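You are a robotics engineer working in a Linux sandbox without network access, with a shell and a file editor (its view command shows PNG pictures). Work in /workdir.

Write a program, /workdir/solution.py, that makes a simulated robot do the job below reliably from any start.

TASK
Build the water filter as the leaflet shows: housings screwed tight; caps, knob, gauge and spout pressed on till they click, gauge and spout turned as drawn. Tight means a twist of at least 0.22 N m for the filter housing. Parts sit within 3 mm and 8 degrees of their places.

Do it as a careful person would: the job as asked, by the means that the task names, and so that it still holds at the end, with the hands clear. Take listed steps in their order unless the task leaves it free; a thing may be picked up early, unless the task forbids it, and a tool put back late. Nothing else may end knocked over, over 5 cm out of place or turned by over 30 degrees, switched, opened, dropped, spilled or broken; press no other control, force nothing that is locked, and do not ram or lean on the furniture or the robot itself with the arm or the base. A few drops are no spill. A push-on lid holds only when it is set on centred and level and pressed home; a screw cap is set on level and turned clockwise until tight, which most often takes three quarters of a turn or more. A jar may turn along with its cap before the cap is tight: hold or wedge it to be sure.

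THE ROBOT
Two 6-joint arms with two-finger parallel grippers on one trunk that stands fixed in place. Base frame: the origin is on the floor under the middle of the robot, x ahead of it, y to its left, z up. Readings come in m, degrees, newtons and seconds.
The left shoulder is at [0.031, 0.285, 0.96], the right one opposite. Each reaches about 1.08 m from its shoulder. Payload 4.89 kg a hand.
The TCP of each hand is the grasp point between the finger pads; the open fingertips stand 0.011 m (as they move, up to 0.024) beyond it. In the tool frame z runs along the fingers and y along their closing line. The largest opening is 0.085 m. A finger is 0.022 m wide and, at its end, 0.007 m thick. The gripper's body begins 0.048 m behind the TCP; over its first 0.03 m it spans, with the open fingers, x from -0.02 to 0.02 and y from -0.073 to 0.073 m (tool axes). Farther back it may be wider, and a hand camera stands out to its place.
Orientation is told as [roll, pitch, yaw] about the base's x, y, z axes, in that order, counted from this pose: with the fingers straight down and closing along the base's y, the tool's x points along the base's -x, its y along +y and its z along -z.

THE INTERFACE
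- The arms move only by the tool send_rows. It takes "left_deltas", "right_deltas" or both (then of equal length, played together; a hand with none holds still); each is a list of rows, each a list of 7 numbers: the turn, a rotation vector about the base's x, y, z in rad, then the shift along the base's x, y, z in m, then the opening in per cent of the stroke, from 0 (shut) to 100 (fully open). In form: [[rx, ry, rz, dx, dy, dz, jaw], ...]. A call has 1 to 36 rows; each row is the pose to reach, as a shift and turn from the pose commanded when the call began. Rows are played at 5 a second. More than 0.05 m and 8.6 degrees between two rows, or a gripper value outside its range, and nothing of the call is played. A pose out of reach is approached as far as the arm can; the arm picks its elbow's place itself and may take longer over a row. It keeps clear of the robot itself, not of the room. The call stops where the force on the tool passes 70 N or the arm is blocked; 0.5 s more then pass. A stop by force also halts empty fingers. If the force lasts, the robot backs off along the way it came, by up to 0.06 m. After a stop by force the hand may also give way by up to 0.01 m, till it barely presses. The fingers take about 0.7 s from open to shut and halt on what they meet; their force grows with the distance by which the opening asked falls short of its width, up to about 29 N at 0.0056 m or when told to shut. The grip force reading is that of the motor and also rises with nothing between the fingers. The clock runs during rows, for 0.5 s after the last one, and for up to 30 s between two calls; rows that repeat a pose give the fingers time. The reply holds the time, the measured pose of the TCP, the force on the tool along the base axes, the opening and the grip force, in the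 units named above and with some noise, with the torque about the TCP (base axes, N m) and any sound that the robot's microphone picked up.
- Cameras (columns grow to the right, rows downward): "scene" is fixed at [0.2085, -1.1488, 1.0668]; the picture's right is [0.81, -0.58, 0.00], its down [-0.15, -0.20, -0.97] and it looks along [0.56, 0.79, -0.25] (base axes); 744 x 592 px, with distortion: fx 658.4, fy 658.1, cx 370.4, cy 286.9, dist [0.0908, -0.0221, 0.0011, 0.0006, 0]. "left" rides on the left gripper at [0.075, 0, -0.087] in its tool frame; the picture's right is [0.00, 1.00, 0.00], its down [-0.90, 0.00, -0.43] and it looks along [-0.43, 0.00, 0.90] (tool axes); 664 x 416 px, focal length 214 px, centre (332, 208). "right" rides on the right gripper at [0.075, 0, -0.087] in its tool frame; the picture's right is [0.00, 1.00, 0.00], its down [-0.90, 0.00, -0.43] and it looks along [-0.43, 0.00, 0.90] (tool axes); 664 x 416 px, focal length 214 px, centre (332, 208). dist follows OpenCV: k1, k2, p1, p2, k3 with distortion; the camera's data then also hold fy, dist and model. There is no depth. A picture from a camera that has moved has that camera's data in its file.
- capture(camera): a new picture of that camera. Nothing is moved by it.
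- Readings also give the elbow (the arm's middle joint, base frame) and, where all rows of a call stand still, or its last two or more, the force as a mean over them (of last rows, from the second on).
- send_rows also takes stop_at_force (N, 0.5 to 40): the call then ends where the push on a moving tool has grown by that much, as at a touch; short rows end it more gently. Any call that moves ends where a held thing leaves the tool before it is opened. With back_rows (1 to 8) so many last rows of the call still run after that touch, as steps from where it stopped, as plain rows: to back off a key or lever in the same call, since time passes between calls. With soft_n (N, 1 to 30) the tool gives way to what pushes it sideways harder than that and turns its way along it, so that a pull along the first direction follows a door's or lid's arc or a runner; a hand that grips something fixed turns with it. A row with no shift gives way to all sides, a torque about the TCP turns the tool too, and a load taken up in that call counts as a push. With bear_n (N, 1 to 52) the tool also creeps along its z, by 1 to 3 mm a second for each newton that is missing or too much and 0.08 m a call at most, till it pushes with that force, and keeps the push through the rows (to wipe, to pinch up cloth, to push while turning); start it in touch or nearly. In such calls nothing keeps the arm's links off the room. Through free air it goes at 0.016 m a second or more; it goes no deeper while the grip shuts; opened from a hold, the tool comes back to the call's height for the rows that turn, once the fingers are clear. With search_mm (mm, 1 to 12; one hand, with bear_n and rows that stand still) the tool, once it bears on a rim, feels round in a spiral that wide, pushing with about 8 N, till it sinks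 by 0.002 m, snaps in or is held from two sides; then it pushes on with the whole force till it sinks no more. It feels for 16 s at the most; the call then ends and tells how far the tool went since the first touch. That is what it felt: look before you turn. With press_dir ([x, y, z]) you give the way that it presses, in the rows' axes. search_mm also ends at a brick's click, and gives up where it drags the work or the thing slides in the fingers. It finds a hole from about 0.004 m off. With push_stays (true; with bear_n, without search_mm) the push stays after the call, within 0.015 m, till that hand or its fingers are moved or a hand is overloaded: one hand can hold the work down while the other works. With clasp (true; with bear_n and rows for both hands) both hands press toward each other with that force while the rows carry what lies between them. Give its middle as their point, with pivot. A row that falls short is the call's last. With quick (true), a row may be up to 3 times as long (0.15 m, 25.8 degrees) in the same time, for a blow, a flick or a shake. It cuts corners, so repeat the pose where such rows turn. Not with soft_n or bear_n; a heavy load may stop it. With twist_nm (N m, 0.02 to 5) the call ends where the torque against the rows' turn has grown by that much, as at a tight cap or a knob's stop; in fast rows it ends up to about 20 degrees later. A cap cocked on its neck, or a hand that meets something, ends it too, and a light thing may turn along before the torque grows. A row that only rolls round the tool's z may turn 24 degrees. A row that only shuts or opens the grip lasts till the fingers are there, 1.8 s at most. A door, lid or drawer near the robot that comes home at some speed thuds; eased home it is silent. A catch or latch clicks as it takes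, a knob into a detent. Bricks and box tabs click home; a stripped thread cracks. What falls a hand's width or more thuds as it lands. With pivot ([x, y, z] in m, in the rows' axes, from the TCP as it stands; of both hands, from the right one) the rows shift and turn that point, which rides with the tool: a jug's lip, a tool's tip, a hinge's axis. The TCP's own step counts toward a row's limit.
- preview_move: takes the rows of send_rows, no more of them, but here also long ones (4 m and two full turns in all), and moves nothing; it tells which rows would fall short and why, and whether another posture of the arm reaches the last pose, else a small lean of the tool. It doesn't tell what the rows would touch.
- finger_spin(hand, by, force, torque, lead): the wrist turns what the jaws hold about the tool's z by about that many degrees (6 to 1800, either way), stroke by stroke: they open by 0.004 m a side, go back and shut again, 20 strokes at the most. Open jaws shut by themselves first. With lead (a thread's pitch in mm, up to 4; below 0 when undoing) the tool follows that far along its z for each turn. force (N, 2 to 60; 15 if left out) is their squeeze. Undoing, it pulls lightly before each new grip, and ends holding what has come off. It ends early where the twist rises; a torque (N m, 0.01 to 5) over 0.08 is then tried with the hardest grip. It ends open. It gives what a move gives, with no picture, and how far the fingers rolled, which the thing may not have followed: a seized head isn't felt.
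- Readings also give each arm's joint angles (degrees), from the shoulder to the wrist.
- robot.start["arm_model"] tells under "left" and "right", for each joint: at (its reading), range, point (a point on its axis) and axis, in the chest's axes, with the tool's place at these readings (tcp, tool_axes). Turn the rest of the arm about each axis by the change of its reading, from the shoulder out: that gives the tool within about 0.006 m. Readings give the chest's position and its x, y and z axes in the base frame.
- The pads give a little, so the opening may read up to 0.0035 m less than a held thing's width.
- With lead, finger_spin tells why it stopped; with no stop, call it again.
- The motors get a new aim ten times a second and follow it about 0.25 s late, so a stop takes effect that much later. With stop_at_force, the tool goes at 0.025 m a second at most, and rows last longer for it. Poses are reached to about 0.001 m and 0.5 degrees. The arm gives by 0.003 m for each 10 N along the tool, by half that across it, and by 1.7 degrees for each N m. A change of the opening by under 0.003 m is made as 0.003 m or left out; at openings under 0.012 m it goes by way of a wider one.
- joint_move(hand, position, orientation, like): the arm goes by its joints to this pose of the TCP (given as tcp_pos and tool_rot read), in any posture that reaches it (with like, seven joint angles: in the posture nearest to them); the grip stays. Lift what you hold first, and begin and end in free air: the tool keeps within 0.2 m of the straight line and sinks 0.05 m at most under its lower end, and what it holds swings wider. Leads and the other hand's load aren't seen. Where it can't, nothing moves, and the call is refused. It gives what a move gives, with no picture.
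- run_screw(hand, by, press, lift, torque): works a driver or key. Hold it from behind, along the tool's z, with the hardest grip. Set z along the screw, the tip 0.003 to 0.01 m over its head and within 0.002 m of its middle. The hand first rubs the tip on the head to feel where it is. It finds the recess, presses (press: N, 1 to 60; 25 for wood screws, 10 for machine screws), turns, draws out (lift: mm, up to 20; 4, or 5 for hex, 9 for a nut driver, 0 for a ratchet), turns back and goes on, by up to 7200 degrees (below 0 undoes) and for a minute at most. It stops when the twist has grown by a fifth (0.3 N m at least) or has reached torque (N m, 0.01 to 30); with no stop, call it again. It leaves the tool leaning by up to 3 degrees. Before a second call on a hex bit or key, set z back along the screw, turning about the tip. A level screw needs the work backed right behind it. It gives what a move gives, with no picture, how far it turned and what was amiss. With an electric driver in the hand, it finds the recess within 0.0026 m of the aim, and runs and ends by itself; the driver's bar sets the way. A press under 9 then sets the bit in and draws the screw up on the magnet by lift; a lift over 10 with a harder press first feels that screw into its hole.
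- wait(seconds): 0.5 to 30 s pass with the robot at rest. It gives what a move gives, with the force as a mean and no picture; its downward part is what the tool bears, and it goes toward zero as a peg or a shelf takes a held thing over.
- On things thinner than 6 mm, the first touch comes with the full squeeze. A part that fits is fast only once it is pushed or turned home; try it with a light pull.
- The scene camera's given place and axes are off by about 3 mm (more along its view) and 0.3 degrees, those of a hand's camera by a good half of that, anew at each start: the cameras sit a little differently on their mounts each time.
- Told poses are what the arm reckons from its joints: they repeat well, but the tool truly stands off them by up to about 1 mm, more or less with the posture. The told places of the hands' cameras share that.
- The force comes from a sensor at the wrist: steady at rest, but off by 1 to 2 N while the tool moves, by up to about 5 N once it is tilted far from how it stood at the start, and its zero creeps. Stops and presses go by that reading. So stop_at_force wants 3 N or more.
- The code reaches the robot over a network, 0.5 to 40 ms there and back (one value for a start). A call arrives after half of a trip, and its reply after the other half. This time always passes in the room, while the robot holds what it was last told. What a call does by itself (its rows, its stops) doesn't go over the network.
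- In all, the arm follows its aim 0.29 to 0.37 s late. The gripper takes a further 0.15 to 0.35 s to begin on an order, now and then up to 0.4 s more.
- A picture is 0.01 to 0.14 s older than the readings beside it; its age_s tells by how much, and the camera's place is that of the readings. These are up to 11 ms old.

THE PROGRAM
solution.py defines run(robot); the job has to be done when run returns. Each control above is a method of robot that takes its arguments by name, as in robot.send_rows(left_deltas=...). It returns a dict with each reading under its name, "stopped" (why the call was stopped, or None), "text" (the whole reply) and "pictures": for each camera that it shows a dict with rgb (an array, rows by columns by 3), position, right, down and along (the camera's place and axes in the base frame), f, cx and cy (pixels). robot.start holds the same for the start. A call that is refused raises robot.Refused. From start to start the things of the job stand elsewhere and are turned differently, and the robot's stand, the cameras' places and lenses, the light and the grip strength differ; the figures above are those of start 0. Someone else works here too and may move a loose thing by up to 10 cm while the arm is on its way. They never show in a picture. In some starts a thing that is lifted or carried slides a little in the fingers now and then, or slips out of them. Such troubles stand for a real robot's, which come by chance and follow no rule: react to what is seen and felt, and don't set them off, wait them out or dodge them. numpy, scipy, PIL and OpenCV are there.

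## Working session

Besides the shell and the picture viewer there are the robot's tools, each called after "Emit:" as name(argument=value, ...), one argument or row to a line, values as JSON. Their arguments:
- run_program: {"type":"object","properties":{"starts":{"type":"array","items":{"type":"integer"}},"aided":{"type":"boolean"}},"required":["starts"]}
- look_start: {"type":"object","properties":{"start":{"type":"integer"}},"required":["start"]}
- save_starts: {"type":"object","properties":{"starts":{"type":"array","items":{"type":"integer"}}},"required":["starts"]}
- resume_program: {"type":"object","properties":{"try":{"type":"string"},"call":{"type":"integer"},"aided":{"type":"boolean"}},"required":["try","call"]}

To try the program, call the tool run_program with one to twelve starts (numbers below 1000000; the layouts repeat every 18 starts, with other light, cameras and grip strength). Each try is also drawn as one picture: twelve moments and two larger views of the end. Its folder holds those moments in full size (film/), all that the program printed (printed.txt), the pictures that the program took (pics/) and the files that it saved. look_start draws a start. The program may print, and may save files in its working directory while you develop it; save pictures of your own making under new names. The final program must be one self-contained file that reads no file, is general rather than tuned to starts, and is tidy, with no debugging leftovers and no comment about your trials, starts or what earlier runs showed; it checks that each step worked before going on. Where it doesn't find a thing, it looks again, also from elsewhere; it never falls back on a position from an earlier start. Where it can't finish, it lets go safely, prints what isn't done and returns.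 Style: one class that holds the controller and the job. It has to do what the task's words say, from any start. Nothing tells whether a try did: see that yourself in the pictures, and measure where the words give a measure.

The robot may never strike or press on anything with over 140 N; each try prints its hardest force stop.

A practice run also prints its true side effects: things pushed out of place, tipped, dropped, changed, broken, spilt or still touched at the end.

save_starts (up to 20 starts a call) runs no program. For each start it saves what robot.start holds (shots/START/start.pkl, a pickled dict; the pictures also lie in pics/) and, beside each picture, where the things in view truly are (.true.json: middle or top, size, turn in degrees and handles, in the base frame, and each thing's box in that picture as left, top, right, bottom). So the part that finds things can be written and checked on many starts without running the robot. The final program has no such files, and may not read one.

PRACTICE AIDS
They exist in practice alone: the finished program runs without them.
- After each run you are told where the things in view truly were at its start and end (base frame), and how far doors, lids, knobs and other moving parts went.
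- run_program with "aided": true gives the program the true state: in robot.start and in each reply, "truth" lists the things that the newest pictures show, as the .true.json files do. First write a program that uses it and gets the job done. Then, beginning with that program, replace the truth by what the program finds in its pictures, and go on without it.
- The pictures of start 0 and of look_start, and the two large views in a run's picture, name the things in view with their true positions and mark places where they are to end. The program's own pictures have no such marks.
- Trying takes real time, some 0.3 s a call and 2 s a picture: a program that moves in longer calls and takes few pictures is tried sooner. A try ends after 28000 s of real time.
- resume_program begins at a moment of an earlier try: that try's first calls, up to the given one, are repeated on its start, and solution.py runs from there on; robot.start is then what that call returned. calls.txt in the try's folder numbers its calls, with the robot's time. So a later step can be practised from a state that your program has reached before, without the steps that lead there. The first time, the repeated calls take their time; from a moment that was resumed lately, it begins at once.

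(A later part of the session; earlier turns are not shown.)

```bash
cd /workdir && cat src/a_head.py
```

```text
"""Builds the water filter: seals, cartridges, centring rings, housings, caps, gauge, knob, tray, grid, spout.

Parts are found by laying their edges and colours onto the pictures of the hand cameras. The tables of
shapes are written in millimetres, with the origin under the middle of a part. All else is in metres and
degrees, and a pose is a 4 x 4 matrix.
"""
import time  #D
from itertools import product
from types import SimpleNamespace as Record

import cv2
import numpy as np
from numpy.linalg import inv, norm
from scipy.spatial.transform import Rotation

UP = np.array([0.0, 0.0, 1.0])
TABLE, BOARD, RAILS, DECK = 0.710, 0.719, 0.726, 0.738  # heights of what parts rest on
CELL = 0.003                                            # of the map of the table
MAP = np.stack(np.meshgrid(np.arange(0.42, 1.05, CELL), np.arange(-0.85, 0.7, CELL), indexing='ij'), -1)
SIDES = {'left': 1, 'right': -1}
STROKE = 0.085
STIFFNESS = 2400                                        # N/m, of the arm along the tool
HOVER = 0.012                                           # a part is lined up this far over its socket
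THREAD_TRAVEL, THREAD_PITCH = 0.009, 0.003
TIGHT = 0.36                                            # N m, well over the twist that is asked
SURVEY = {'left': [(0.65, 0.17), (0.78, 0.20), (0.78, 0.36), (0.65, 0.42)],
          'right': [(0.65, -0.66), (0.78, -0.58), (0.65, -0.42), (0.78, -0.32), (0.71, -0.12)]}


# Poses

def pose(place=(0, 0, 0), roll=0, pitch=0, yaw=0):
    matrix = np.eye(4)
    matrix[:3, :3] = Rotation.from_euler('xyz', [roll, pitch, yaw], degrees=True).as_matrix()
    matrix[:3, 3] = place
    return matrix


def tool_pose(place, roll=0, pitch=0, yaw=0):
    return pose(place, roll, pitch, yaw) * [-1, 1, -1, 1]


def apply(matrix, points):
    return np.asarray(points) @ matrix[:3, :3].T + matrix[:3, 3]


def raised(matrix, height):
    return pose(height * UP) @ matrix


def nudged(matrix, change, frame):
    """The pose after a shift (mm) and a turn along and about the axes of the frame."""
    return frame @ pose(np.divide(change[:3], 1000), *change[3:6]) @ inv(frame) @ matrix


def apart(first, second):
    """The distance and the angle between two poses."""
    turn = Rotation.from_matrix(first[:3, :3] @ second[:3, :3].T)
    return norm(first[:3, 3] - second[:3, 3]), np.degrees(turn.magnitude())


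def tilt(matrix):
    return np.degrees(np.arccos(np.clip(matrix[2, 2], -1, 1)))


def heading(matrix):
    """The yaw of poses whose y axis is about level."""
    return np.degrees(np.arctan2(-matrix[..., 0, 1], matrix[..., 1, 1]))


def leaned(matrix, lean, centre):
    """The pose after the least turn about the centre that brings it to this tilt."""
    axis = np.cross(UP, matrix[:3, 2] + [1e-9, 0, 0])
    turn = np.eye(4)
    turn[:3, :3] = Rotation.from_rotvec(axis / norm(axis) * (lean - tilt(matrix)), degrees=True).as_matrix()
    return pose(centre) @ turn @ pose(-centre) @ matrix


def wrap(angle, period=360):
    return (angle + period / 2) % period - period / 2


SPINS = np.array([pose(yaw=yaw) for yaw in range(0, 360, 10)])


# The arms and hands

def fingertip(opening):
    """How far the fingertips stand beyond the TCP."""
    return 0.0113 + 0.0572 * (np.sqrt(1 - (opening / 0.1144 - 0.103) ** 2) - 0.767)


def hand_boxes(opening):
    """The hand as boxes in the tool frame: pads, fingers, links, palm, flange, camera, plug and wrist."""
    half, tip = opening / 2, fingertip(opening)
    finger = np.array([[[-0.011, half, tip - 0.038], [0.011, half + 0.0075, tip]],
                       [[-0.011, half, tip - 0.05], [0.011, half + 0.0125, tip - 0.015]],
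                       [[-0.02, half - 0.003, -0.065], [0.02, half + 0.031, tip - 0.044]]])
    body = [[[-0.02, -0.068, -0.105], [0.02, 0.068, -0.055]], [[-0.04, -0.04, -0.145], [0.04, 0.04, -0.09]],
            [[0.055, -0.018, -0.115], [0.1, 0.018, -0.075]], [[-0.068, -0.015, -0.12], [-0.03, 0.015, -0.08]],
            [[-0.045, -0.045, -0.29], [0.045, 0.045, -0.145]]]
    return np.vstack([np.stack([finger, finger * [1, -1, 1]], 1).reshape(6, 2, 3), body])


def corners(boxes):
    return np.stack([boxes[:, ends, [0, 1, 2]] for ends in product((0, 1), repeat=3)], 1)


def distance_to_boxes(points, boxes, frames):
    """For each frame, the least distance between the points and the boxes that ride on it."""
    local = ((points - frames[:, None, :3, 3]) @ frames[:, :3, :3]).astype(np.float32)
    squares = [(np.maximum(abs(local - box.mean(0)) - abs(box[1] - box[0]) / 2, 0) ** 2).sum(2).min(1, initial=1)
               for box in boxes.astype(np.float32)]
    return np.sqrt(np.min(squares, axis=0))


def arm_posture(hand, tools):
    """For tool poses: the arm's bearing, and where the forearm ends, ahead of and above the shoulder."""
    fingers = tools[..., :3, 2]
    x, y, z = (tools[..., :3, 3] - 0.2423 * fingers - [0.06, 0.42 * SIDES[hand], 0.96]).T
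    bearing = np.arctan2(y, x) + SIDES[hand] * np.arcsin(np.minimum(0.1333 / np.hypot(x, y), 1))
    cos, sin = np.cos(bearing), np.sin(bearing)
    slope = np.arctan2(fingers[..., 0] * cos + fingers[..., 1] * sin, -fingers[..., 2])
    return np.degrees(bearing), x * cos + y * sin - 0.0997 * np.cos(slope), z - 0.0997 * np.sin(slope)


def reachable(hand, tools, span=0.803, twist=150):
    bearing, ahead, above = arm_posture(hand, tools)
    return (np.hypot(ahead, above) < span) & (above > -0.11) & (abs(wrap(heading(tools) - bearing)) < twist)


def between(hand, start, end, shares):
    """Tool poses on the straight way; the wrist turns the way round that its joint allows."""
    ends = []
    for tool in (start, end):
        roll, pitch, yaw = Rotation.from_matrix(tool[:3, :3] * [-1, 1, -1]).as_euler('xyz', degrees=True)
        bearing = arm_posture(hand, tool)[0]
        ends.append(np.r_[tool[:3, 3], roll, pitch, bearing + wrap(yaw - bearing)])
    values = ends[0] + np.outer(shares, ends[1] - ends[0])
    return np.array([tool_pose(value[:3], *value[3:]) for value in values]), norm((ends[1] - ends[0])[3:])


# The parts

def edge_rows(points, along, face, wall, radius=0.0):
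    """Edge samples: place, direction, the normals of the two faces that meet there, and a radius.

    With a radius, the sample lies on the outline of a round body about that place and direction.
    """
    columns = [np.broadcast_to(column, points.shape) for column in (points / 1000, along, face, wall)]
    return np.hstack(columns + [np.full((len(points), 1), radius / 1000)])


def ring_of(radius, z, count=8):
    angles = np.linspace(0, 2 * np.pi, count, endpoint=False)
    return np.c_[radius * np.cos(angles), radius * np.sin(angles), np.full(count, z)]


def circle(radius, z, face=1, wall=False):
    out = ring_of(1, 0, int(np.clip(1.8 * radius, 12, 36)))
    return edge_rows(radius * out + z * UP, np.cross(UP, out), face * UP, out if wall else face * UP)


def square(half, z, face=1, wall=False):
    out = np.repeat(ring_of(1, 0, 4), 8, axis=0)
    along = np.cross(UP, out)
    points = half * (out + np.tile(np.linspace(-0.82, 0.82, 8), 4)[:, None] * along) + z * UP
    return edge_rows(points, along, face * UP, out if wall else face * UP)


def bars(offsets, half, z, count=4):
    points = np.array([(x, y, z) for x in offsets for y in np.linspace(-half, half, count)])
    return edge_rows(points, [0, 1, 0], UP, UP)


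def tube(path, radius, face=0):
    along = np.gradient(path, axis=0)
    along /= norm(along, axis=1, keepdims=True)
    return np.vstack([edge_rows(path, along, face * UP, face * UP, side * radius) for side in (1, -1)])


def flanks(radius, low, high):
    count = int(np.clip((high - low) / 4, 2, 12))
    return tube(np.linspace(low, high, 2 * count + 1)[1::2, None] * UP, radius)


def cylinder(radius, low, high):
    return np.vstack([circle(radius, high, 1, True), circle(radius, low, -1, True), flanks(radius, low, high)])


def bend(x, z, radius, start, count):
    angles = np.radians(np.linspace(start, start - 90, count))
    return np.c_[x + radius * np.cos(angles), 0 * angles, z + radius * np.sin(angles)]


def placed(shape, matrix):
    turned = [shape[:, first:first + 3] @ matrix[:3, :3].T for first in (3, 6, 9)]
    return np.hstack([apply(matrix, shape[:, :3]), *turned, shape[:, 12:]])


def hull_of(shape):
    """Points on the surface of a shape."""
    shape = shape[shape[:, 12] >= 0]
    cos, sin, _ = ring_of(1, 0, 10).T[..., None, None]
    around = cos * np.cross(shape[:, 3:6], [0, 1, 0]) + sin * [0, 1, 0]
    return np.unique((shape[:, :3] + shape[:, 12:] * around).reshape(-1, 3).round(4), axis=0)


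def make_kind(shape, spots, finish, core=None, rests=(0, 90, 180), period=0, faces=10, least=0.5, sway=0, **sizes):
    """A kind of part.

    spots: where its colour shows; finish: how it is fitted; rests: tilts at which it can lie; period: the
    turn after which it looks the same (0 if round); faces: the turn between the sides that can be gripped;
    least: the match that counts as seen; sway: how far it may lean where it stands. Of the sizes, pinch and
    offset tell where it is gripped, depth how far the fingertips go past there, floor how low on the part
    they may go and graze how near to the ground, entry how far the part sinks into its socket, and spare and
    slack how much wider than the part the fingers open to grip it and to let it go.
    """
    usual = {'offset': 0, 'least_depth': -3.1, 'floor': 0, 'graze': 1.2, 'spare': 12, 'slack': 7}
    sizes = {name: size / 1000 for name, size in {**usual, **sizes}.items()}
    shape = np.vstack(shape)
    hull = np.vstack([hull_of(shape), 0 * UP, sizes['height'] * UP])
    return Record(shape=shape, hull=hull, spots=spots / 1000, finish=finish, core=core, rests=rests,
                  period=period, faces=faces, least=least, sway=sway, **sizes,
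                  to_grip=sizes['width'] + sizes['spare'], to_free=sizes['width'] + sizes['slack'])


ARCH = np.vstack([np.linspace(37, 97, 12)[:, None] * UP, bend(32.6, 101.4, 32.6, 180, 8),
                  np.linspace([37, 0, 134], [50, 0, 134], 3), bend(54.6, 118.2, 15.8, 90, 5),
                  np.linspace([70.4, 0, 114], [70.4, 0, 101], 3)])
STEM = np.vstack([circle(8.6, 0.5, -1), circle(5, 0.5, -1), tube(np.linspace(3, 9, 3)[:, None] * UP, 8.6, -1)])
SEAL = make_kind([circle(27.6, 3.8, 1, True), circle(27.6, 1, -1, True), circle(22.4, 3.8)], ring_of(25, 4),
                 'drop', rests=(0,), height=5, pinch=2.5, depth=3, least_depth=2.9, floor=-9, graze=-1,
                 offset=24.6, width=6.7, spare=8.5, entry=8)
CARTRIDGE = make_kind([cylinder(16.5, 0.5, 77.2), circle(5, 88.5)], ring_of(12, 76), 'set', rests=(0, 90),
                      height=90, pinch=62, depth=12, width=33, entry=23)
RING = make_kind([cylinder(18, 1.5, 9.2), circle(5.2, 9.2)], ring_of(12, 8), 'set', rests=(0,),
                 height=10, pinch=6, depth=4, width=36, entry=12)
HOUSING = make_kind([cylinder(27.1, 1.2, 15.3), circle(22.5, 15.3), flanks(26.5, 15, 99), circle(26.5, 99, 1, True)],
                    ring_of(24.7, 14), 'screw', least=0.4,
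                    height=104, pinch=86, depth=10, width=54, slack=12, entry=76)
CAP = make_kind([cylinder(11, 0.5, 14.4), circle(9.4, 17.1), circle(5.2, 0, -1)], ring_of(7.5, 13), 'press',
                height=17.1, pinch=8.5, depth=5, width=21.5, entry=10)
GAUGE = make_kind([cylinder(17, 11.4, 22.3), circle(15.3, 24), STEM], ring_of(6, 24), 'press',
                  rests=(0, 90, 54, 180), period=360, height=24, pinch=19, depth=5, width=34, slack=6, entry=10)
KNOB = make_kind([cylinder(14.9, 12.8, 22), circle(12.1, 25.7), STEM], ring_of(8, 22), 'press',
                 rests=(0, 90, 64, 180), height=26, pinch=17, depth=8, width=30, entry=10)
TRAY = make_kind([square(27.3, 21, 1, True), square(24, 21), square(26.8, 0.5, -1, True)], ring_of(15, 15), 'set',
                 period=90, faces=90, height=22, pinch=17, depth=5, floor=8, width=54, entry=7)
GRID = make_kind([square(23.1, 15.6, 1, True), square(19.9, 15.6), square(23, 0, -1, True), circle(5.6, 34.7),
                  flanks(5.7, 20, 34), bars([-14.9, -8.3, 8.3, 14.9], 16, 15.6)], ring_of(15, 15), 'set',
                 period=180, least=0.42, height=35, pinch=28, depth=9, floor=17.5, width=11.8, entry=19)
SPOUT = make_kind([cylinder(12, 0, 29), tube(ARCH, 5)], ARCH[::3], 'press', rests=(0,), period=360, faces=180,
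                  core=np.vstack([cylinder(12, 0, 29), tube(ARCH[:12], 5)]), least=0.4, sway=3,
                  height=134, pinch=92, depth=12, width=10.9, entry=17)
NECK = make_kind([cylinder(22.1, 28, 42.6), circle(18.5, 42.6), circle(5, 51)], ring_of(20.3, 42), None,
                 height=52, width=44)
POST, SPOUT_POST, FRAME = cylinder(4.9, 28, 37.6), cylinder(4.9, 28, 44.6), square(27.4, 34.2)
RAIL_PAIR = bars([-21, -15, 15, 21], 29, 0, 13)
NECKS = [(-0.140, 0.028), (-0.058, 0.028), (0.024, 0.028)]
DECK_HALF = np.array([0.182, 0.072])

# The leaflet: name, kind, colour, socket, place on the base (to the right and to the back), height and yaw.
STEPS = [
    *[(f'seal {n + 1}', SEAL, 'red', None, neck, DECK, 0) for n, neck in enumerate(NECKS)],
    ('sediment cartridge', CARTRIDGE, 'white', NECK.shape, NECKS[0], DECK, 0),
    ('carbon cartridge', CARTRIDGE, 'black', NECK.shape, NECKS[1], DECK, 0),
    ('mineral cartridge', CARTRIDGE, 'blue', NECK.shape, NECKS[2], DECK, 0),
    *[(f'centring ring {n + 1}', RING, 'yellow', None, neck, 0.816, 0) for n, neck in enumerate(NECKS)],
    *[(f'housing {n + 1}', HOUSING, 'grey', None, neck, 0.743, 0) for n, neck in enumerate(NECKS)],
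    ('white cap', CAP, 'white', POST, (-0.140, -0.042), DECK, 0),
    ('black cap', CAP, 'black', POST, (-0.058, -0.042), DECK, 0),
    ('blue cap', CAP, 'blue', POST, (0.024, -0.042), DECK, 0),
    ('gauge', GAUGE, 'white', POST, (-0.099, -0.042), DECK, 0),
    ('knob', KNOB, 'teal', POST, (0.074, -0.042), DECK, 0),
    ('drip tray', TRAY, 'grey', FRAME, (0.135, -0.029), DECK, 0),
    ('drip grid', GRID, 'grey', None, (0.135, -0.029), 0.7415, 0),
    ('spout', SPOUT, 'busy', SPOUT_POST, (0.135, 0.046), DECK, -90),
]


def lowest(kind, matrix):
    return apply(matrix, kind.hull)[:, 2].min()


def resting(kind, matrix, level=0.0):
    """The pose, raised or lowered till the part rests on a surface at this level."""
    return raised(matrix, level - lowest(kind, matrix))


def middle(kind, matrix):
    return apply(matrix, kind.height / 2 * UP)


def grip_on(kind, lean, back=0.0, aside=0.0):
    """The tool's pose in the frame of a part that it holds."""
    beyond = fingertip(kind.width) - kind.depth + back
    if kind is SEAL:  # both corners of the inner finger have to reach under the middle of the wall
        beyond -= 0.011 * abs(np.tan(np.radians(lean)))
    return tool_pose([0, kind.offset, kind.pinch], pitch=lean) @ pose([aside, 0, -beyond])
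```

```bash
cd /workdir && cat src/b_vision.py
```

```text
# Vision

def project(view, points):
    local = (points - view.place) @ view.axes.T
    return view.centre + view.f * local[..., :2] / np.maximum(local[..., 2:], 1e-3)


def sample(image, pixels):
    rows = pixels.reshape(-1, pixels.shape[-2], 2).astype(np.float32)
    found = [cv2.remap(image, rows[first:first + 30000], None, cv2.INTER_LINEAR)
             for first in range(0, len(rows), 30000)]
    return np.concatenate(found).reshape(pixels.shape[:-1] + image.shape[2:])


def hidden(view, bodies):
    """The view without the pixels that the bodies (each a set of points) cover."""
    free = view.free.copy()
    for points in bodies:
        border = cv2.convexHull(np.clip(project(view, points), -9999, 9999).round().astype(np.int32))
        cv2.fillConvexPoly(free, border, 0)
        cv2.polylines(free, [border], True, 0, 3)
    return Record(**{**vars(view), 'free': free})


def remounted(view, mount):
    """The view with its camera shifted (mm) and turned along and about its own axes."""
    return Record(**{**vars(view), 'place': view.place + mount[:3] @ view.axes / 1000,
                     'axes': pose(0, *mount[3:])[:3, :3] @ view.axes})


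def make_view(picture, tool, opening):
    """A picture with its camera, edge directions and colour classes; the hand itself is masked out."""
    rgb = picture['rgb'].astype(np.float32)
    left, _, right = np.linalg.svd([picture['right'], picture['down'], picture['along']])
    view = Record(place=np.array(picture['position']), axes=left @ right, f=picture['f'],
                  centre=(picture['cx'] - 0.5, picture['cy'] - 0.5),
                  free=np.pad(np.ones(np.subtract(rgb.shape[:2], 6), np.uint8), 3))
    view = hidden(view, apply(tool, corners(hand_boxes(opening)[:7])))
    view.rgb = picture['rgb']  #D

    pixels = cv2.blur(rgb, (5, 5))[view.free > 0]
    darkest = pixels.min(1)
    low, high = np.percentile(darkest, [80, 96])
    rgb /= pixels[(darkest >= low) & (darkest <= high)].mean(0)

    even = cv2.GaussianBlur(np.sqrt(rgb), (0, 0), 0.6)
    grey = even.mean(2, keepdims=True)
    view.shades = np.dstack([grey, 2 * (even - grey)])
    smooth = cv2.GaussianBlur(view.shades, (0, 0), 0.7)
    gx, gy = (cv2.Sobel(smooth, -1, *order, scale=1 / 8) for order in ((1, 0), (0, 1)))
    xx, yy, xy = (gx * gx).sum(2), (gy * gy).sum(2), (gx * gy).sum(2)
    energy = xx + yy + max(6 * float(np.median((xx + yy)[view.free > 0])), 0.006 ** 2)
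    view.grain = np.dstack([(xx - yy) / energy, 2 * xy / energy])

    logs = np.log(cv2.blur(rgb, (3, 3)) + 0.004)
    red, blue, light = logs[..., 0] - logs[..., 1], logs[..., 2] - logs[..., 1], logs.mean(2)
    view.tints = np.dstack([red, blue, light])
    plain = (abs(red) < 0.17) & (abs(blue) < 0.3)
    classes = {'red': (red > 0.5) & (blue > -0.7), 'yellow': (red > 0) & (blue + 2 * red < -0.15),
               'teal': (red < -0.3) & (blue < 0.22), 'blue': (red < -0.3) & (blue > 0.25),
               'white': plain & (light - 2 * blue > -0.8), 'black': plain & (light - 2 * blue < -0.65),
               'grey': plain, 'wood': red - blue > 0.42,
               'busy': cv2.blur(norm(view.grain, axis=2) * view.free, (15, 15)) > 0.16}
    view.classes = {name: mask.astype(np.uint8) for name, mask in classes.items()}
    return view


def outline(view, shape, shifts=None):
    """Where a shape's edges lie in the picture, which way they run there, and which of them face the camera.

    With shifts, all three are given for each shift.
    """
    shape = placed(shape, np.c_[view.axes, -view.axes @ view.place]).T[:, None]
    points = shape[:3].copy()
    if shifts is not None:
        shape = shape.astype(np.float32)
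        points = shape[:3] + (view.axes @ shifts.T).astype(np.float32)[..., None]
    along, round_ = shape[3:6], shape[12, 0] != 0
    seen = np.minimum((points * shape[6:9]).sum(0), (points * shape[9:12]).sum(0)) <= 0
    if round_.any():
        axis, radius = along[..., round_], shape[12][:, round_]
        side = np.cross(points[..., round_], axis, axis=0)
        distance = np.sqrt((side * side).sum(0)) + 1e-9
        sine = np.clip(radius / distance, -1, 1)
        points[..., round_] += radius / distance * (side * np.sqrt(1 - sine ** 2) + np.cross(side, axis, axis=0) * sine)
        seen[:, round_] &= abs(sine) < 0.8
    flat = points[:2] / np.maximum(points[2], 1e-3)
    run = along[:2] - flat * along[2]
    run /= np.sqrt((run * run).sum(0)) + 1e-12
    found = np.dstack([view.f * flat[0] + view.centre[0], view.f * flat[1] + view.centre[1]]), np.dstack(run), seen
    return found if shifts is not None else [each[0] for each in found]


def average(views, points, shifts, doubt, measure):
    """For each shift of the points, the mean of what the nearby views measure on their free pixels.

    The doubt is the share of one view's worth of nothing that is added, so that little evidence counts little.
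    """
    shifts = np.zeros((1, 3)) if shifts is None else shifts
    total, count = np.zeros(len(shifts)), np.full(len(shifts), doubt * len(points))
    for view in views:
        near = norm(points.mean(0) + shifts - view.place, axis=1) < 0.44
        if near.any():
            pixels, values, seen = measure(view, shifts[near])
            seen = seen * sample(view.free, pixels)
            total[near] += (values * seen).sum(1)
            count[near] += seen.sum(1)
    return total / count


def match(views, shape, shifts=None):
    """How well the pictures' edges run along those of the shape, from about 0 to 1, for each shift."""
    def measure(view, near):
        pixels, run, seen = outline(view, shape, near)
        grain, x, y = sample(view.grain, pixels), run[..., 0], run[..., 1]
        return pixels, grain[..., 0] * (y * y - x * x) - 2 * grain[..., 1] * x * y, seen
    return average(views, shape[:, :3], shifts, 0.15, measure)


def share(views, colour, spots, shifts=None):
    """The share of the spots that show this colour, for each shift."""
    def measure(view, near):
        pixels = project(view, spots + near[:, None])
        return pixels, sample(view.classes[colour], pixels), 1.0
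    return average(views, spots, shifts, 0.15, measure)


def nearest_edges(view, shape, reach):
    """For each sample of a shape: the strongest edge within reach (pixels), its normal and its weight."""
    pixels, run, seen = outline(view, shape)
    normal = np.c_[-run[:, 1], run[:, 0]]
    steps = np.arange(-reach - 1, reach + 1.01, 0.5)
    lines = pixels[:, None] + steps[:, None] * normal[:, None]
    profile = sum(sample(view.shades, lines + side * run[:, None]) for side in (-1, 0, 1)) / 3
    slope = norm(profile[:, 2:] - profile[:, :-2], axis=2)
    before, here, after, steps = slope[:, :-2], slope[:, 1:-1], slope[:, 2:], steps[2:-2]
    peaks = np.where((here >= after) & (here > before), here, 0) * np.exp(-0.5 * (steps / reach) ** 2)
    best = np.arange(len(pixels)), peaks.argmax(1)
    curve = np.minimum(before[best] - 2 * here[best] + after[best], -1e-6)
    offsets = steps[best[1]] + 0.25 * np.clip((before[best] - after[best]) / curve, -2, 2)
    edges = pixels + offsets[:, None] * normal
    free = sample(view.free, np.stack([pixels, edges])).min(0)
    return edges, normal, np.clip(peaks.max(1) / 0.04, 0, 1) * seen * free


def fit(model, spread, reaches):
    """The values that lay model(values), a list of views and shapes, onto the pictures' edges.

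    The spread tells how far each value is expected from zero; one without spread stays there.
    """
    basis = np.diag(np.array(spread, float))[np.nonzero(spread)]
    units = np.zeros(len(basis))
    for reach in reaches:
        found = [nearest_edges(view, shape, reach) for view, shape in model(units @ basis)]
        edges, normals, weights = (np.concatenate(column) for column in zip(*found))

        def misses(at):
            return ((np.vstack([outline(*pair)[0] for pair in model(at @ basis)]) - edges) * normals).sum(1)

        miss = misses(units)
        slopes = np.array([(misses(units + 0.01 * axis) - miss) / 0.01 for axis in np.eye(len(units))]).T
        step = np.zeros(len(units))
        for _ in range(8):
            weighted = slopes.T * weights / (1 + ((miss + slopes @ step) / (reach / 5)) ** 2)
            step = -np.linalg.solve(weighted @ slopes + np.eye(len(units)), weighted @ miss + units)
        units = units + step
    return units @ basis


def align(views, shape, start, frame, spread, reaches=(2.5, 2, 1.5, 1.5)):
    """The match and the pose of a shape, fitted from a start by shifts and turns in the given frame."""
    def model(change):
        moved = placed(shape, nudged(start, change, frame))
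        return [(view, moved) for view in views]
    found = nudged(start, fit(model, spread, reaches), frame)
    return match(views, placed(shape, found))[0], found


def align_resting(views, kind, start, sway=0):
    """The match and the pose of a part that keeps its height and, but for some sway, its tilt."""
    turns = kind.period or 20 < tilt(start) < 160
    lean = max(sway, kind.sway)
    spread = [3, 3, sway / 4, lean, lean, 5 if turns else 0]
    return align(views, kind.shape, start, pose(middle(kind, start)), spread)


def scan(views, shape, starts, shifts, cost=0.0):
    """The start and shift, as one pose, at which the shape matches best; the cost is taken off per metre."""
    scores = [match(views, placed(shape, start), shifts) - cost * norm(shifts, axis=1) for start in starts]
    start, shift = np.unravel_index(np.argmax(scores), np.shape(scores))
    return pose(shifts[shift]) @ starts[start]


def settle(views, kind, guess):
    """The match and the pose of a loose part near a guess; it may rest flat, or aslant on something."""
    shifts = np.array(list(product(np.arange(-9, 9.1), np.arange(-9, 9.1), [0]))) / 1000
    centre, level = middle(kind, guess), lowest(kind, guess)
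    if level < DECK + 0.003:
        level = min((TABLE, BOARD, RAILS, DECK), key=lambda height: abs(height - level))
    rests = sorted(kind.rests, key=lambda lean: abs(lean - tilt(guess)))
    starts = [resting(kind, nudged(leaned(guess, lean, centre), [0, 0, 0, 0, 0, yaw], pose(centre)), level)
              for lean in rests if lean == rests[0] or abs(lean - tilt(guess)) < 40
              for yaw in (range(-9, 10, 3) if kind.period or lean % 180 else [0])]
    score, flat = align_resting(views, kind, scan(views, kind.shape, starts, shifts))

    starts = [resting(kind, nudged(flat, [0, 0, 0, *lean[:2], 0], pose(centre)), TABLE if level <= BOARD else level)
              for lean in ring_of(12, 0)] + [guess]
    other, aslant = align_resting(views, kind, scan(views, kind.shape, starts, shifts[::2]), sway=5)
    return (other, aslant) if other > score + 0.06 and apart(aslant, flat)[1] > 4 else (score, flat)


def search(views, kind, colour, lean, cells, most):
    """The best matches and poses of a part that rests at this tilt on any of the cells."""
    rest = resting(kind, pose(pitch=lean))
    anchor = kind.spots[0] if kind.core is None else kind.spots[0] * UP
    cells = cells + apply(rest, anchor)[2] * UP
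    for gate in dict.fromkeys(['busy', colour]):
        cells = cells[share(views, gate, np.zeros((1, 3)), cells) > 0.45]
    if kind.core is not None and lean == 0:
        cells = cells[np.argsort(-match(views, placed(kind.core[::2], pose(-anchor)), cells))[:800]]
    period = 360 if lean % 180 else 0 if kind is GAUGE else kind.period
    found = []
    for yaw in np.arange(0, period or 1, 6 if kind is SPOUT else 10):
        turned = pose(yaw=yaw) @ rest
        turned[:3, 3] -= apply(turned, anchor)
        shape = placed(kind.shape, turned)
        places = cells[share(views, colour, apply(turned, kind.spots), cells) > 0.5]
        for thinning, keep in ((7, 500), (3, 80)):
            places = places[np.argsort(-match(views, shape[::thinning], places))[:keep]]
        found += [(score, place, turned) for score, place in zip(match(views, shape, places), places)]
    best = []
    for _, place, turned in sorted(found, key=lambda entry: -entry[0]):
        start = turned.copy()
        start[:3, 3] += place
        if len(best) < most and all(norm((start - other)[:2, 3]) > 0.02 for other in best):
            best.append(start)
    fits = [align_resting(views, kind, start) for start in best]
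    beside = ring_of(0.007, 0, 24)  # a match on a long straight edge is just as good a little farther along
    return [(score, found) for score, found in fits
            if score > match(views, placed(kind.shape, found), beside).max() + 0.08]


def tints_at(views, points):
    """The mean redness, blueness and lightness at the points, over the views that show them."""
    pixels = [project(view, points)[None] for view in views]
    weights = [sample(view.free, at)[0, :, None] / norm(points[0] - view.place) ** 2 + 1e-6
               for view, at in zip(views, pixels)]
    return sum(sample(view.tints, at)[0] * weight for view, at, weight in zip(views, pixels, weights)) / sum(weights)


def shows_bore(views, matrix):
    """Whether the underside of a cap, gauge or knob in this pose is darker in its middle than at its rim."""
    inner, outer = (np.median(tints_at(views, apply(matrix, ring_of(radius, 0, 16) / 1000))[:, 2]) for radius in (3, 7))
    return inner - outer < -0.25


def right_way_up(views, kind, score, found):
    """The match and the pose of a standing cap, gauge or knob, turned over if its bore tells so."""
    other = settle(views, kind, found @ pose(kind.height * UP, pitch=180))
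    upright, inverted = sorted([(score, found), other], key=lambda entry: tilt(entry[1]))
    return inverted if inverted[0] > upright[0] - 0.15 and shows_bore(views, inverted[1]) else upright


def read_dial(views, gauge):
    """The gauge's pose, turned so that the red, yellow and green band of its dial lies as in its shape."""
    red, blue, _ = tints_at(views, apply(gauge, ring_of(10.5, 24, 360) / 1000)).T
    angles = (np.arange(360) + 30) % 360 - 30
    bands = [angles < 22, (22 <= angles) & (angles < 67), (67 <= angles) & (angles < 210)]
    pairs = [(red, 1.0 * bands[0] + 0.2 * bands[1] - 0.7 * bands[2]), (blue, -1.0 * bands[1] - 0.4 * bands[2])]
    scores = sum(np.array([(seen - seen.mean()) @ np.roll(drawn, turn) for turn in range(360)]) for seen, drawn in pairs)
    return gauge @ pose(yaw=scores.argmax())
```

```bash
cd /workdir && sed -n 1,400p src/c_class.py
```

```text
class FilterBuilder:
    """The controller and the job.

    One hand works at a time. A part is 'loose', 'started' on its thread, 'placed' or, once that has been seen,
    'done'. A setback that can be made good is raised as a RuntimeError, and a lost thing as a LookupError.
    """

    def __init__(self, robot):
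        self.robot = robot
        self.reply = robot.start
        self.hand = 'left'
        self.opening = STROKE
        self.held = None
        self.clicked = False
        self.idle_force = 0.0
        self.mounts = {}
        self.base = None
        self.ground = np.full(MAP.shape[:2], DECK)
        self.back = np.inf
        self.homes = []
        self.rails = []
        self.liked_yaw = 0
        self.parts = [Record(name=name, kind=kind, colour=colour, socket=socket, pose=None, grip=None, doubts=[],
                             seat=pose([*place, height - TABLE], yaw=yaw), lost_at=None, state='loose')
                      for name, kind, colour, socket, place, height, yaw in STEPS]

    def log(self, *words):  #D
        with open('log.txt', 'a') as f:  #D
            print('%6.1f %5.0f' % (self.reply.get('time', 0), time.process_time()), *words, file=f)  #D
  #D
    def note(self, tag, part, score, matrix, view=None, shapes=None):  #D
        centre = middle(part.kind, matrix) if part else apply(matrix, [0, 0, 0.026])  #D
        truth = [t for t in self.truth or [] if norm(np.array(t['centre']) - centre) < 0.04 and  #D
                 (part.name.strip(' 123').split()[-1] if part else 'base') in t['name']]  #D
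        told = ''  #D
        if truth:  #D
            t = min(truth, key=lambda t: norm(np.array(t['centre']) - centre))  #D
            told = 'err %s yaw %.0f tilt %s' % (np.round(1000 * (centre - t['centre']), 1), t['yaw'], t['tilt'])  #D
        self.log('  ', tag, '%.2f' % score, np.round(1000 * centre, 1), 'tilt %.1f yaw %.1f' % (tilt(matrix), heading(matrix)), told)  #D
        if view is not None:  #D
            image = cv2.resize((255 * (view.rgb[..., ::-1] / 255.0) ** 0.6).astype(np.uint8), None, fx=3, fy=3, interpolation=cv2.INTER_CUBIC)  #D
            for shape in shapes or [placed(part.kind.shape, matrix)]:  #D
                pixels, _, seen = outline(view, shape)  #D
                for x, y in np.clip(pixels[seen] * 3 + 1, -999, 9999).round().astype(int).tolist():  #D
                    cv2.circle(image, (x, y), 1, (0, 255, 0), -1)  #D
            x, y = np.clip(project(view, centre) * 3, [250, 250], [1742, 998]).astype(int)  #D
            cv2.imwrite('d_%06.1f_%s_%s.jpg' % (self.reply.get('time', 0), part.name.replace(' ', ''), tag), image[y - 250:y + 250, x - 250:x + 250])  #D
  #D
    def tell(self, part, start, goal, best):  #D
        kind = part.kind  #D
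        self.log('   plan', best.hand, 'cost %.1f' % best.cost, 'lean %.0f' % (180 - tilt(best.grip)), 'yaw %.0f -> %.0f' % (heading(start @ best.grip), heading(goal @ best.spin @ best.grip)), (1000 * best.grip[:3, 3]).round(1), 'gaps %.0f %.0f' % (1000 * self.gap(hand_boxes(kind.to_grip), (start @ best.grip)[None], part)[0], 1000 * self.gap(hand_boxes(kind.to_free), (goal @ best.spin @ best.grip)[None], part)[0]))  #D
  #D
    # The job

    def build(self):
        try:
            self.get_bearings()
            for part in self.parts:
                self.install(part)
        except (RuntimeError, LookupError, self.robot.Refused) as trouble:
            print(f'Stopped: {trouble}.')
            self.log('STOPPED', trouble)  #D
        try:
            self.get_free()
            self.park()
        except (RuntimeError, self.robot.Refused) as trouble:
            print(f'The {self.hand} hand could not be parked: {trouble}.')
        left = [part.name for part in self.parts if part.state != 'done']
        print('Not done: ' + ', '.join(left) + '.' if left else 'The water filter is built.')
        self.log('END', left)  #D

    def install(self, part):
        """Works on a part till it is seen in its place; later tries turn the hand other ways."""
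        for yaw in 2 * (0, 0, 0, 50, -50, 90, -90):
            self.log('==', part.name)  #D
            self.liked_yaw = yaw
            try:
                if part.state == 'loose':
                    self.fetch(part)
                if part.state == 'started':
                    self.screw(part)
                if part.state == 'placed':
                    self.confirm(part)
                    return
            except RuntimeError as setback:
                print(f'{part.name}: {setback}.')
                self.log('SETBACK', setback)  #D
                self.get_free()
        raise RuntimeError(f'the {part.name} could not be fitted')

    def fetch(self, part):
        """Takes a loose part to its socket or, if that can't be done in one go, a step nearer to it."""
        view = self.inspect(part)
        plan = self.plan(part, part.pose, self.entry_pose(part), direct=True)
        if plan:
            self.tell(part, part.pose, self.entry_pose(part), plan)  #D
            self.pick(part, plan, view)
            self.insert(part, plan)
        else:
            self.rearrange(part, view)

    def entry_pose(self, part):
        """Where the hand takes a part: a housing to the top of the thread, a seal over the rim of its neck."""
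        return raised(self.base @ part.seat, {'screw': THREAD_TRAVEL, 'drop': 0.021}.get(part.kind.finish, 0))

    def is_seated(self, part, views):
        kind, seat = part.kind, self.base @ part.seat
        sway = 1 if kind is SPOUT else 3
        spread = [2, 2, 1, sway, sway, 4 if kind.period else 0]
        score, found = align(views, kind.shape, seat, pose(middle(kind, seat)), spread, (4, 3, 2, 1.5))
        if kind is GAUGE:
            found = read_dial(views, found)
        self.note('confirm', part, score, found, views[-1])  #D
        local = inv(seat) @ found
        askew = abs(wrap(heading(local), kind.period)) if kind.period else 0
        return score > kind.least - 0.13 and norm(local[:3, 3]) < 0.0025 and max(tilt(local), askew) < 6

    def pick(self, part, plan, view):
        kind, before = part.kind, part.pose
        self.use(plan.hand)
        lift = self.lift_over(part, before @ plan.grip)
        self.travel(raised(before @ plan.grip, lift), kind.to_grip)
        close = self.look()
        if not self.sight(part, [view, close]) or match([close], placed(kind.shape, part.pose))[0] < kind.least / 2:
            raise RuntimeError('it is no longer where it was')
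        if apart(before, part.pose)[1] > 15:
            raise RuntimeError('it lies otherwise than it seemed')
        tool = part.pose @ plan.grip
        self.move(raised(tool, lift - 0.008))
        self.idle_force = self.reading('force')[2]
        self.move(tool, step=0.006, stop_at_force=6)
        if self.tool()[2, 3] - tool[2, 3] > 0.002:
            raise RuntimeError('the fingers met something on the way down')
        self.ease()
        self.squeeze(part)
        part.grip = inv(part.pose) @ self.tool()
        self.move(raised(tool, kind.entry + HOVER if self.on_base(part.pose[:3, 3]) else 0.025), step=0.015)

    def insert(self, part, plan):
        kind = part.kind
        for _ in range(3):
            goal = self.line_up(part, lambda: self.entry_pose(part) @ plan.spin, kind.entry, on_base=True)
            if self.push_home(part, goal):
                break
            self.move(raised(goal @ part.grip, kind.entry + HOVER), step=0.015)
        else:
            raise RuntimeError('it does not go home')
        if kind.finish == 'screw':
            part.pose, part.state = goal, 'started'
        else:
            part.pose, part.state = self.base @ part.seat, 'placed'
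            self.release()
            self.withdraw(part)

    def push_home(self, part, goal):
        """Lowers the held part into its socket, feels for the way in if need be, and presses till it clicks."""
        finish, tool = part.kind.finish, goal @ part.grip

        def short():
            return self.tool()[2, 3] - tool[2, 3]

        self.clicked = False
        self.move(raised(tool, -0.009 if finish == 'drop' else -0.004), step=0.005, stop_at_force=5)
        self.log('   lowered: short %.1f' % (1000 * short()), self.reading('force'))  #D
        if finish != 'drop' and short() > (0.006 if finish == 'press' else 0.002):
            self.bear(10, search_mm=4)
            self.log('   searched: short %.1f' % (1000 * short()), self.reading('force'))  #D
        if finish != 'press':
            return short() < 0.002
        for force in (18, 26, 34):
            if not self.clicked and short() < 0.006:
                self.bear(force)
                self.log('   pressed', force, 'short %.1f' % (1000 * short()), self.reading('force'), self.clicked)  #D
        return self.clicked

    def confirm(self, part):
        """Checks in a picture, and if in doubt in a second one, that the part sits in its place."""
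        for again in (False, True):
            if again and part.kind is SEAL:
                self.push_down(part)
            views = [self.look_at(part, -35) if again else self.look()]
            if self.is_seated(part, views) or self.is_seated(part, views + [self.look_at(part, 35)]):
                part.state = 'done'
                return
        part.state = 'loose'
        raise RuntimeError('it is not seen in its place')

    def push_down(self, part):
        """Pushes a seal that hangs on its neck down, with a finger on either side of the neck."""
        opening = 0.0495
        for yaw in (0, 90):
            grips = [pose(yaw=yaw + turn) @ tool_pose(0.0055 * UP, pitch=lean) @ pose(-fingertip(opening) * UP)
                     for lean in (0, -8, 8, -16, 16) for turn in (0, 180)]
            tools = part.pose @ np.array(grips)
            for hand in sorted(SIDES, key=lambda hand: hand != self.hand):
                free = np.isfinite(self.costs(hand, part, tools, opening, lift=0.04))
                if free.any():
                    self.use(hand)
                    self.travel(raised(tools[free.argmax()], 0.04), opening)
                    self.move(tools[free.argmax()], step=0.005, stop_at_force=8)
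                    self.log('   pushed down', (1000 * (self.tool() - tools[free.argmax()])[2, 3]).round(1))  #D
                    self.move(raised(self.tool(), 0.04), step=0.02)
                    break

    def rearrange(self, part, view):
        """Sets a part down elsewhere, a step nearer to a pose from which it can be fitted."""
        kind, seat, spots = part.kind, self.entry_pose(part), self.free_spots(part)
        choices = []
        for lean in (lean for lean in kind.rests if lean < tilt(part.pose) + 45 and not choices):
            yaws = (90, -90, 50, -50, 130, -130) if lean % 180 else (heading(seat),)
            for spot, yaw in product(spots, yaws):
                rest = pose(spot) @ resting(kind, pose(pitch=lean, yaw=yaw))
                plan = self.plan(part, part.pose, rest)
                then = plan and (plan if lean == 180 else self.plan(part, rest, pose(spot) if lean else seat, not lean))
                if then:
                    choices.append((plan.cost + then.cost + 3 * apart(rest, part.pose)[0], plan, rest))
        if not choices:
            raise RuntimeError('there is no way to grip it')
        _, plan, rest = min(choices, key=lambda choice: choice[0])
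        self.log('   rearrange', round(tilt(rest)), rest[:3, 3].round(3), round(heading(rest)), len(choices))  #D
        self.tell(part, part.pose, rest, plan)  #D
        self.pick(part, plan, view)
        self.set_down(part, rest @ plan.spin)

    def set_down(self, part, goal):
        entry = part.kind.entry if part.kind is SPOUT else 0.005
        self.line_up(part, lambda: goal, entry, on_base=False)
        self.move(raised(goal @ part.grip, -0.01), step=0.003, stop_at_force=3.5)
        part.pose = self.tool() @ inv(part.grip)
        self.release()
        self.withdraw(part)

    def put_aside(self, part):
        """Puts a held part back where it stood or, if that was no good place, upright on a free spot."""
        goals = np.array([part.pose] + [pose(spot) @ spin for spot in self.free_spots(part) for spin in SPINS])
        costs = self.costs(self.hand, part, goals @ part.grip, part.kind.to_free, lift=0.03)
        costs[0] += 9 if self.on_base(part.pose[:3, 3]) or tilt(part.pose) > 5 else -2
        self.set_down(part, goals[costs.argmin()])

    def get_free(self):
        """Puts aside what the hand holds, or else lets go of it, and lifts the hand clear."""
        part = self.held
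        if part and part.state == 'loose':
            try:
                self.put_aside(part)
            except RuntimeError:
                if self.held:
                    self.move(raised(self.tool(), -0.17), step=0.006, stop_at_force=4)
                    part.pose, part.lost_at = None, self.tool()[:3, 3]
        self.release()
        if self.tool()[2, 3] < 0.89:
            self.move(self.within_reach(raised(self.tool(), 0.9 - self.tool()[2, 3])), step=0.025)

    def lose(self, part):
        """Notes that the held part is gone; one that fell over its socket is first looked for there."""
        self.held = None
        if part.state == 'loose':
            seat = self.base @ part.seat
            part.pose, part.lost_at = None, middle(part.kind, self.tool() @ inv(part.grip))
            if norm((part.lost_at - seat[:3, 3])[:2]) < 0.012:
                falls_home = part.kind.finish in ('set', 'drop')
                part.pose, part.state = (seat, 'placed') if falls_home else (self.entry_pose(part), 'loose')

    # Screwing

    def screw(self, part):
        """Turns a housing clockwise, stroke by stroke, till it bears the twist that is asked."""
        hand, start = self.plan_strokes(part)
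        turned, snug, slack = 0.0, False, 0.0
        for _ in range(20):
            if not self.held:
                self.grip_again(part, hand, start)
                slack = self.reading('wrist_torque')[2]
                self.squeeze(part)
            axis = pose(part.pose[:3, 3])
            if snug and self.tighten(axis, slack):
                part.pose, part.state = self.base @ part.seat, 'placed'
                self.release()
                self.withdraw(part)
                return
            arc = axis @ np.array([pose(yaw=-5 * n) for n in range(1, 34)]) @ inv(axis) @ self.tool()
            arc = arc[:np.argmin([*np.isfinite(self.costs(self.hand, part, arc, HOUSING.to_free)), False])]
            if len(arc) > 2:
                before = heading(self.tool())
                snug = bool(self.play(arc, bear_n=4, press_dir=[0, 0, -1], twist_nm=0.15))
                turned = wrap(before - heading(self.tool()) - 90) + 90
                self.log('   stroke', self.hand, round(turned), snug, self.reading('tcp_pos'), self.reading('force'), self.reading('wrist_torque'))  #D
                part.pose[2, 3] = max(part.pose[2, 3] - THREAD_PITCH * turned / 360, TABLE + part.seat[2, 3])
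            self.release()
        raise RuntimeError('it does not get tight')

    def grip_again(self, part, hand, grip):
        """Brings the open fingers round a housing, at the start of a stroke."""
        part.pose = pose(part.pose[:3, 3]) @ pose(yaw=heading(self.base))
        tool = part.pose @ grip
        if hand == self.hand and apart(tool, self.tool())[0] < 0.012 and abs(tilt(tool) - tilt(self.tool())) < 3:
            self.move(tool)
        else:
            self.withdraw(part)
            self.use(hand)
            self.travel(raised(tool, self.lift_over(part, tool)), HOUSING.to_grip)
            self.sight_base(self.look())
            part.pose[:2, 3] = self.entry_pose(part)[:2, 3]
            self.move(part.pose @ grip, step=0.006, stop_at_force=6)

    def tighten(self, axis, slack):
        for _ in range(14):
            self.play([axis @ pose(yaw=-2) @ inv(axis) @ self.tool()])
            self.log('   tighten %.3f' % (self.reading('wrist_torque')[2] - slack), self.reply.get('heard'))  #D
            if abs(self.reading('wrist_torque')[2] - slack) >= TIGHT:
                return True
        return False

    def plan_strokes(self, part):
        """The hand, and its first grip, that can turn the housing farthest with the least lean."""
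        choices = []
        for hand, lean in product(SIDES, (0, -8, -16, -24)):
            grips = SPINS @ grip_on(HOUSING, lean)
            seat = self.base @ part.seat
            free = np.isfinite(self.costs(hand, part, seat @ grips, HOUSING.to_grip, lift=0.05))
            for first, grip in enumerate(grips):
                length = np.argmin([*free[first - np.arange(18)], False])
                worth = length + lean / 4 + 3 * (hand == self.hand) - abs(wrap(heading(seat @ grip) - 80)) / 360
                if length > 3:
                    choices.append((worth, hand, grip))
        if not choices:
            raise RuntimeError('no hand can turn it')
        return max(choices, key=lambda choice: choice[0])[1:]

    # Planning

    def base_shape(self):
        """The edges that show on the base as it is now: its open sockets and the parts on it."""
        done = [part for part in self.parts if part.state == 'done']
        housed = [part.seat[0, 3] for part in done if part.kind is HOUSING]
        shapes = [placed(part.socket, pose([*part.seat[:2, 3], 0])) for part in self.parts
                  if part.socket is not None and part.state != 'done']
        shapes += [placed(part.kind.shape, part.seat) for part in done
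                   if not (part.kind is CARTRIDGE or part.kind is RING) or part.seat[0, 3] not in housed]
        return np.vstack(shapes)

    def on_base(self, points, margin=0.0):
        return (abs(apply(inv(self.base), points)[..., :2]) < DECK_HALF + margin).all(-1)

    def obstacles(self, but=None):
        """Points on all that stands on the table; the space under the spout's arch counts as taken."""
        bodies = [np.zeros((0, 3)), *self.rails]
        for part in self.parts:
            if part.socket is not None and self.base is not None:
                bodies.append(apply(self.base, hull_of(part.socket) + [*part.seat[:2, 3], 0]))
            if part.pose is not None and part is not but and part is not self.held:
                bodies.append(apply(part.pose, part.kind.hull))
                if part.kind is SPOUT:
                    bodies += [bodies[-1][::3] - drop * UP for drop in (0.03, 0.06, 0.09)]
        return np.vstack(bodies)

    def ground_at(self, points):
        cells = np.clip(((points[..., :2] - MAP[0, 0]) / CELL).round().astype(int), 0, np.array(MAP.shape[:2]) - 1)
        return self.ground[cells[..., 0], cells[..., 1]]

    def headroom(self, boxes, frames):
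        """How far the boxes stay over the ground and before the things at the back of the table."""
        points = corners(boxes).reshape(-1, 3) @ frames[:, :3, :3].transpose(0, 2, 1) + frames[:, None, :3, 3]
        before = self.back + 0.5 * (points[..., 2] - TABLE) - points[..., 0]
        return np.minimum(points[..., 2] - self.ground_at(points), before).min(1)

    def gap(self, boxes, frames, but=None):
        """How far the boxes stay from the parts and the sockets."""
        points = self.obstacles(but)
        swept = corners(boxes).reshape(-1, 3) @ frames[:, :3, :3].transpose(0, 2, 1) + frames[:, None, :3, 3]
        near = ((points > swept.min((0, 1)) - 0.03) & (points < swept.max((0, 1)) + 0.03)).all(1)
        return distance_to_boxes(points[near], boxes, frames)

    def costs(self, hand, part, tools, opening, lift=0.0):
        """How awkward each tool pose is for gripping or freeing a part; infinite where it can't be."""
        opened, shut = hand_boxes(opening), hand_boxes(part.kind.width)
        fine = reachable(hand, tools) & reachable(hand, raised(tools, lift)) & (abs(tools[:, 2, 1]) < 0.3)
        fine &= self.headroom(np.vstack([opened[:2], shut[:2]]), tools) > part.kind.graze
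        fine &= self.headroom(opened[2:], tools) > 0.008
        gaps = np.zeros(len(tools))
        if fine.any():
            gaps[fine] = self.gap(opened, tools[fine], but=part)
        costs = 300 * np.maximum(0.012 - gaps, 0) + abs(heading(tools) - self.liked_yaw) / 150
        costs += 10 * abs(tools[:, 2, 1])
        return np.where(gaps > 0.002, costs, np.inf)

    def plan(self, part, start, goal, direct=False):
        """The best hand and grip to take a part from a start to a goal, and how it is then turned there.

        A direct plan leads into the part's socket, for which the hand may only lean a little.
        """
        kind = part.kind
        options = []
        for hand, lean, back, aside in product(SIDES, range(-180, 180, 5), (0, 2, 4, 6, 8), (0, 5, -5)):
            slant = max(abs(abs(lean) - tilt(matrix)) for matrix in (start, goal))
            depth = kind.depth - back / 1000
            reach = kind.pinch - depth * np.cos(np.radians(lean)) - 0.011 * abs(np.sin(np.radians(lean)))
            if slant < (31 if direct else 58) and depth > kind.least_depth and reach >= kind.floor:
                effort = slant / 10 + back / 2 + 1000 * max(min(kind.depth, 0.001) - depth, 0) + abs(aside) / 3
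                effort += (hand != self.hand) / 2
```

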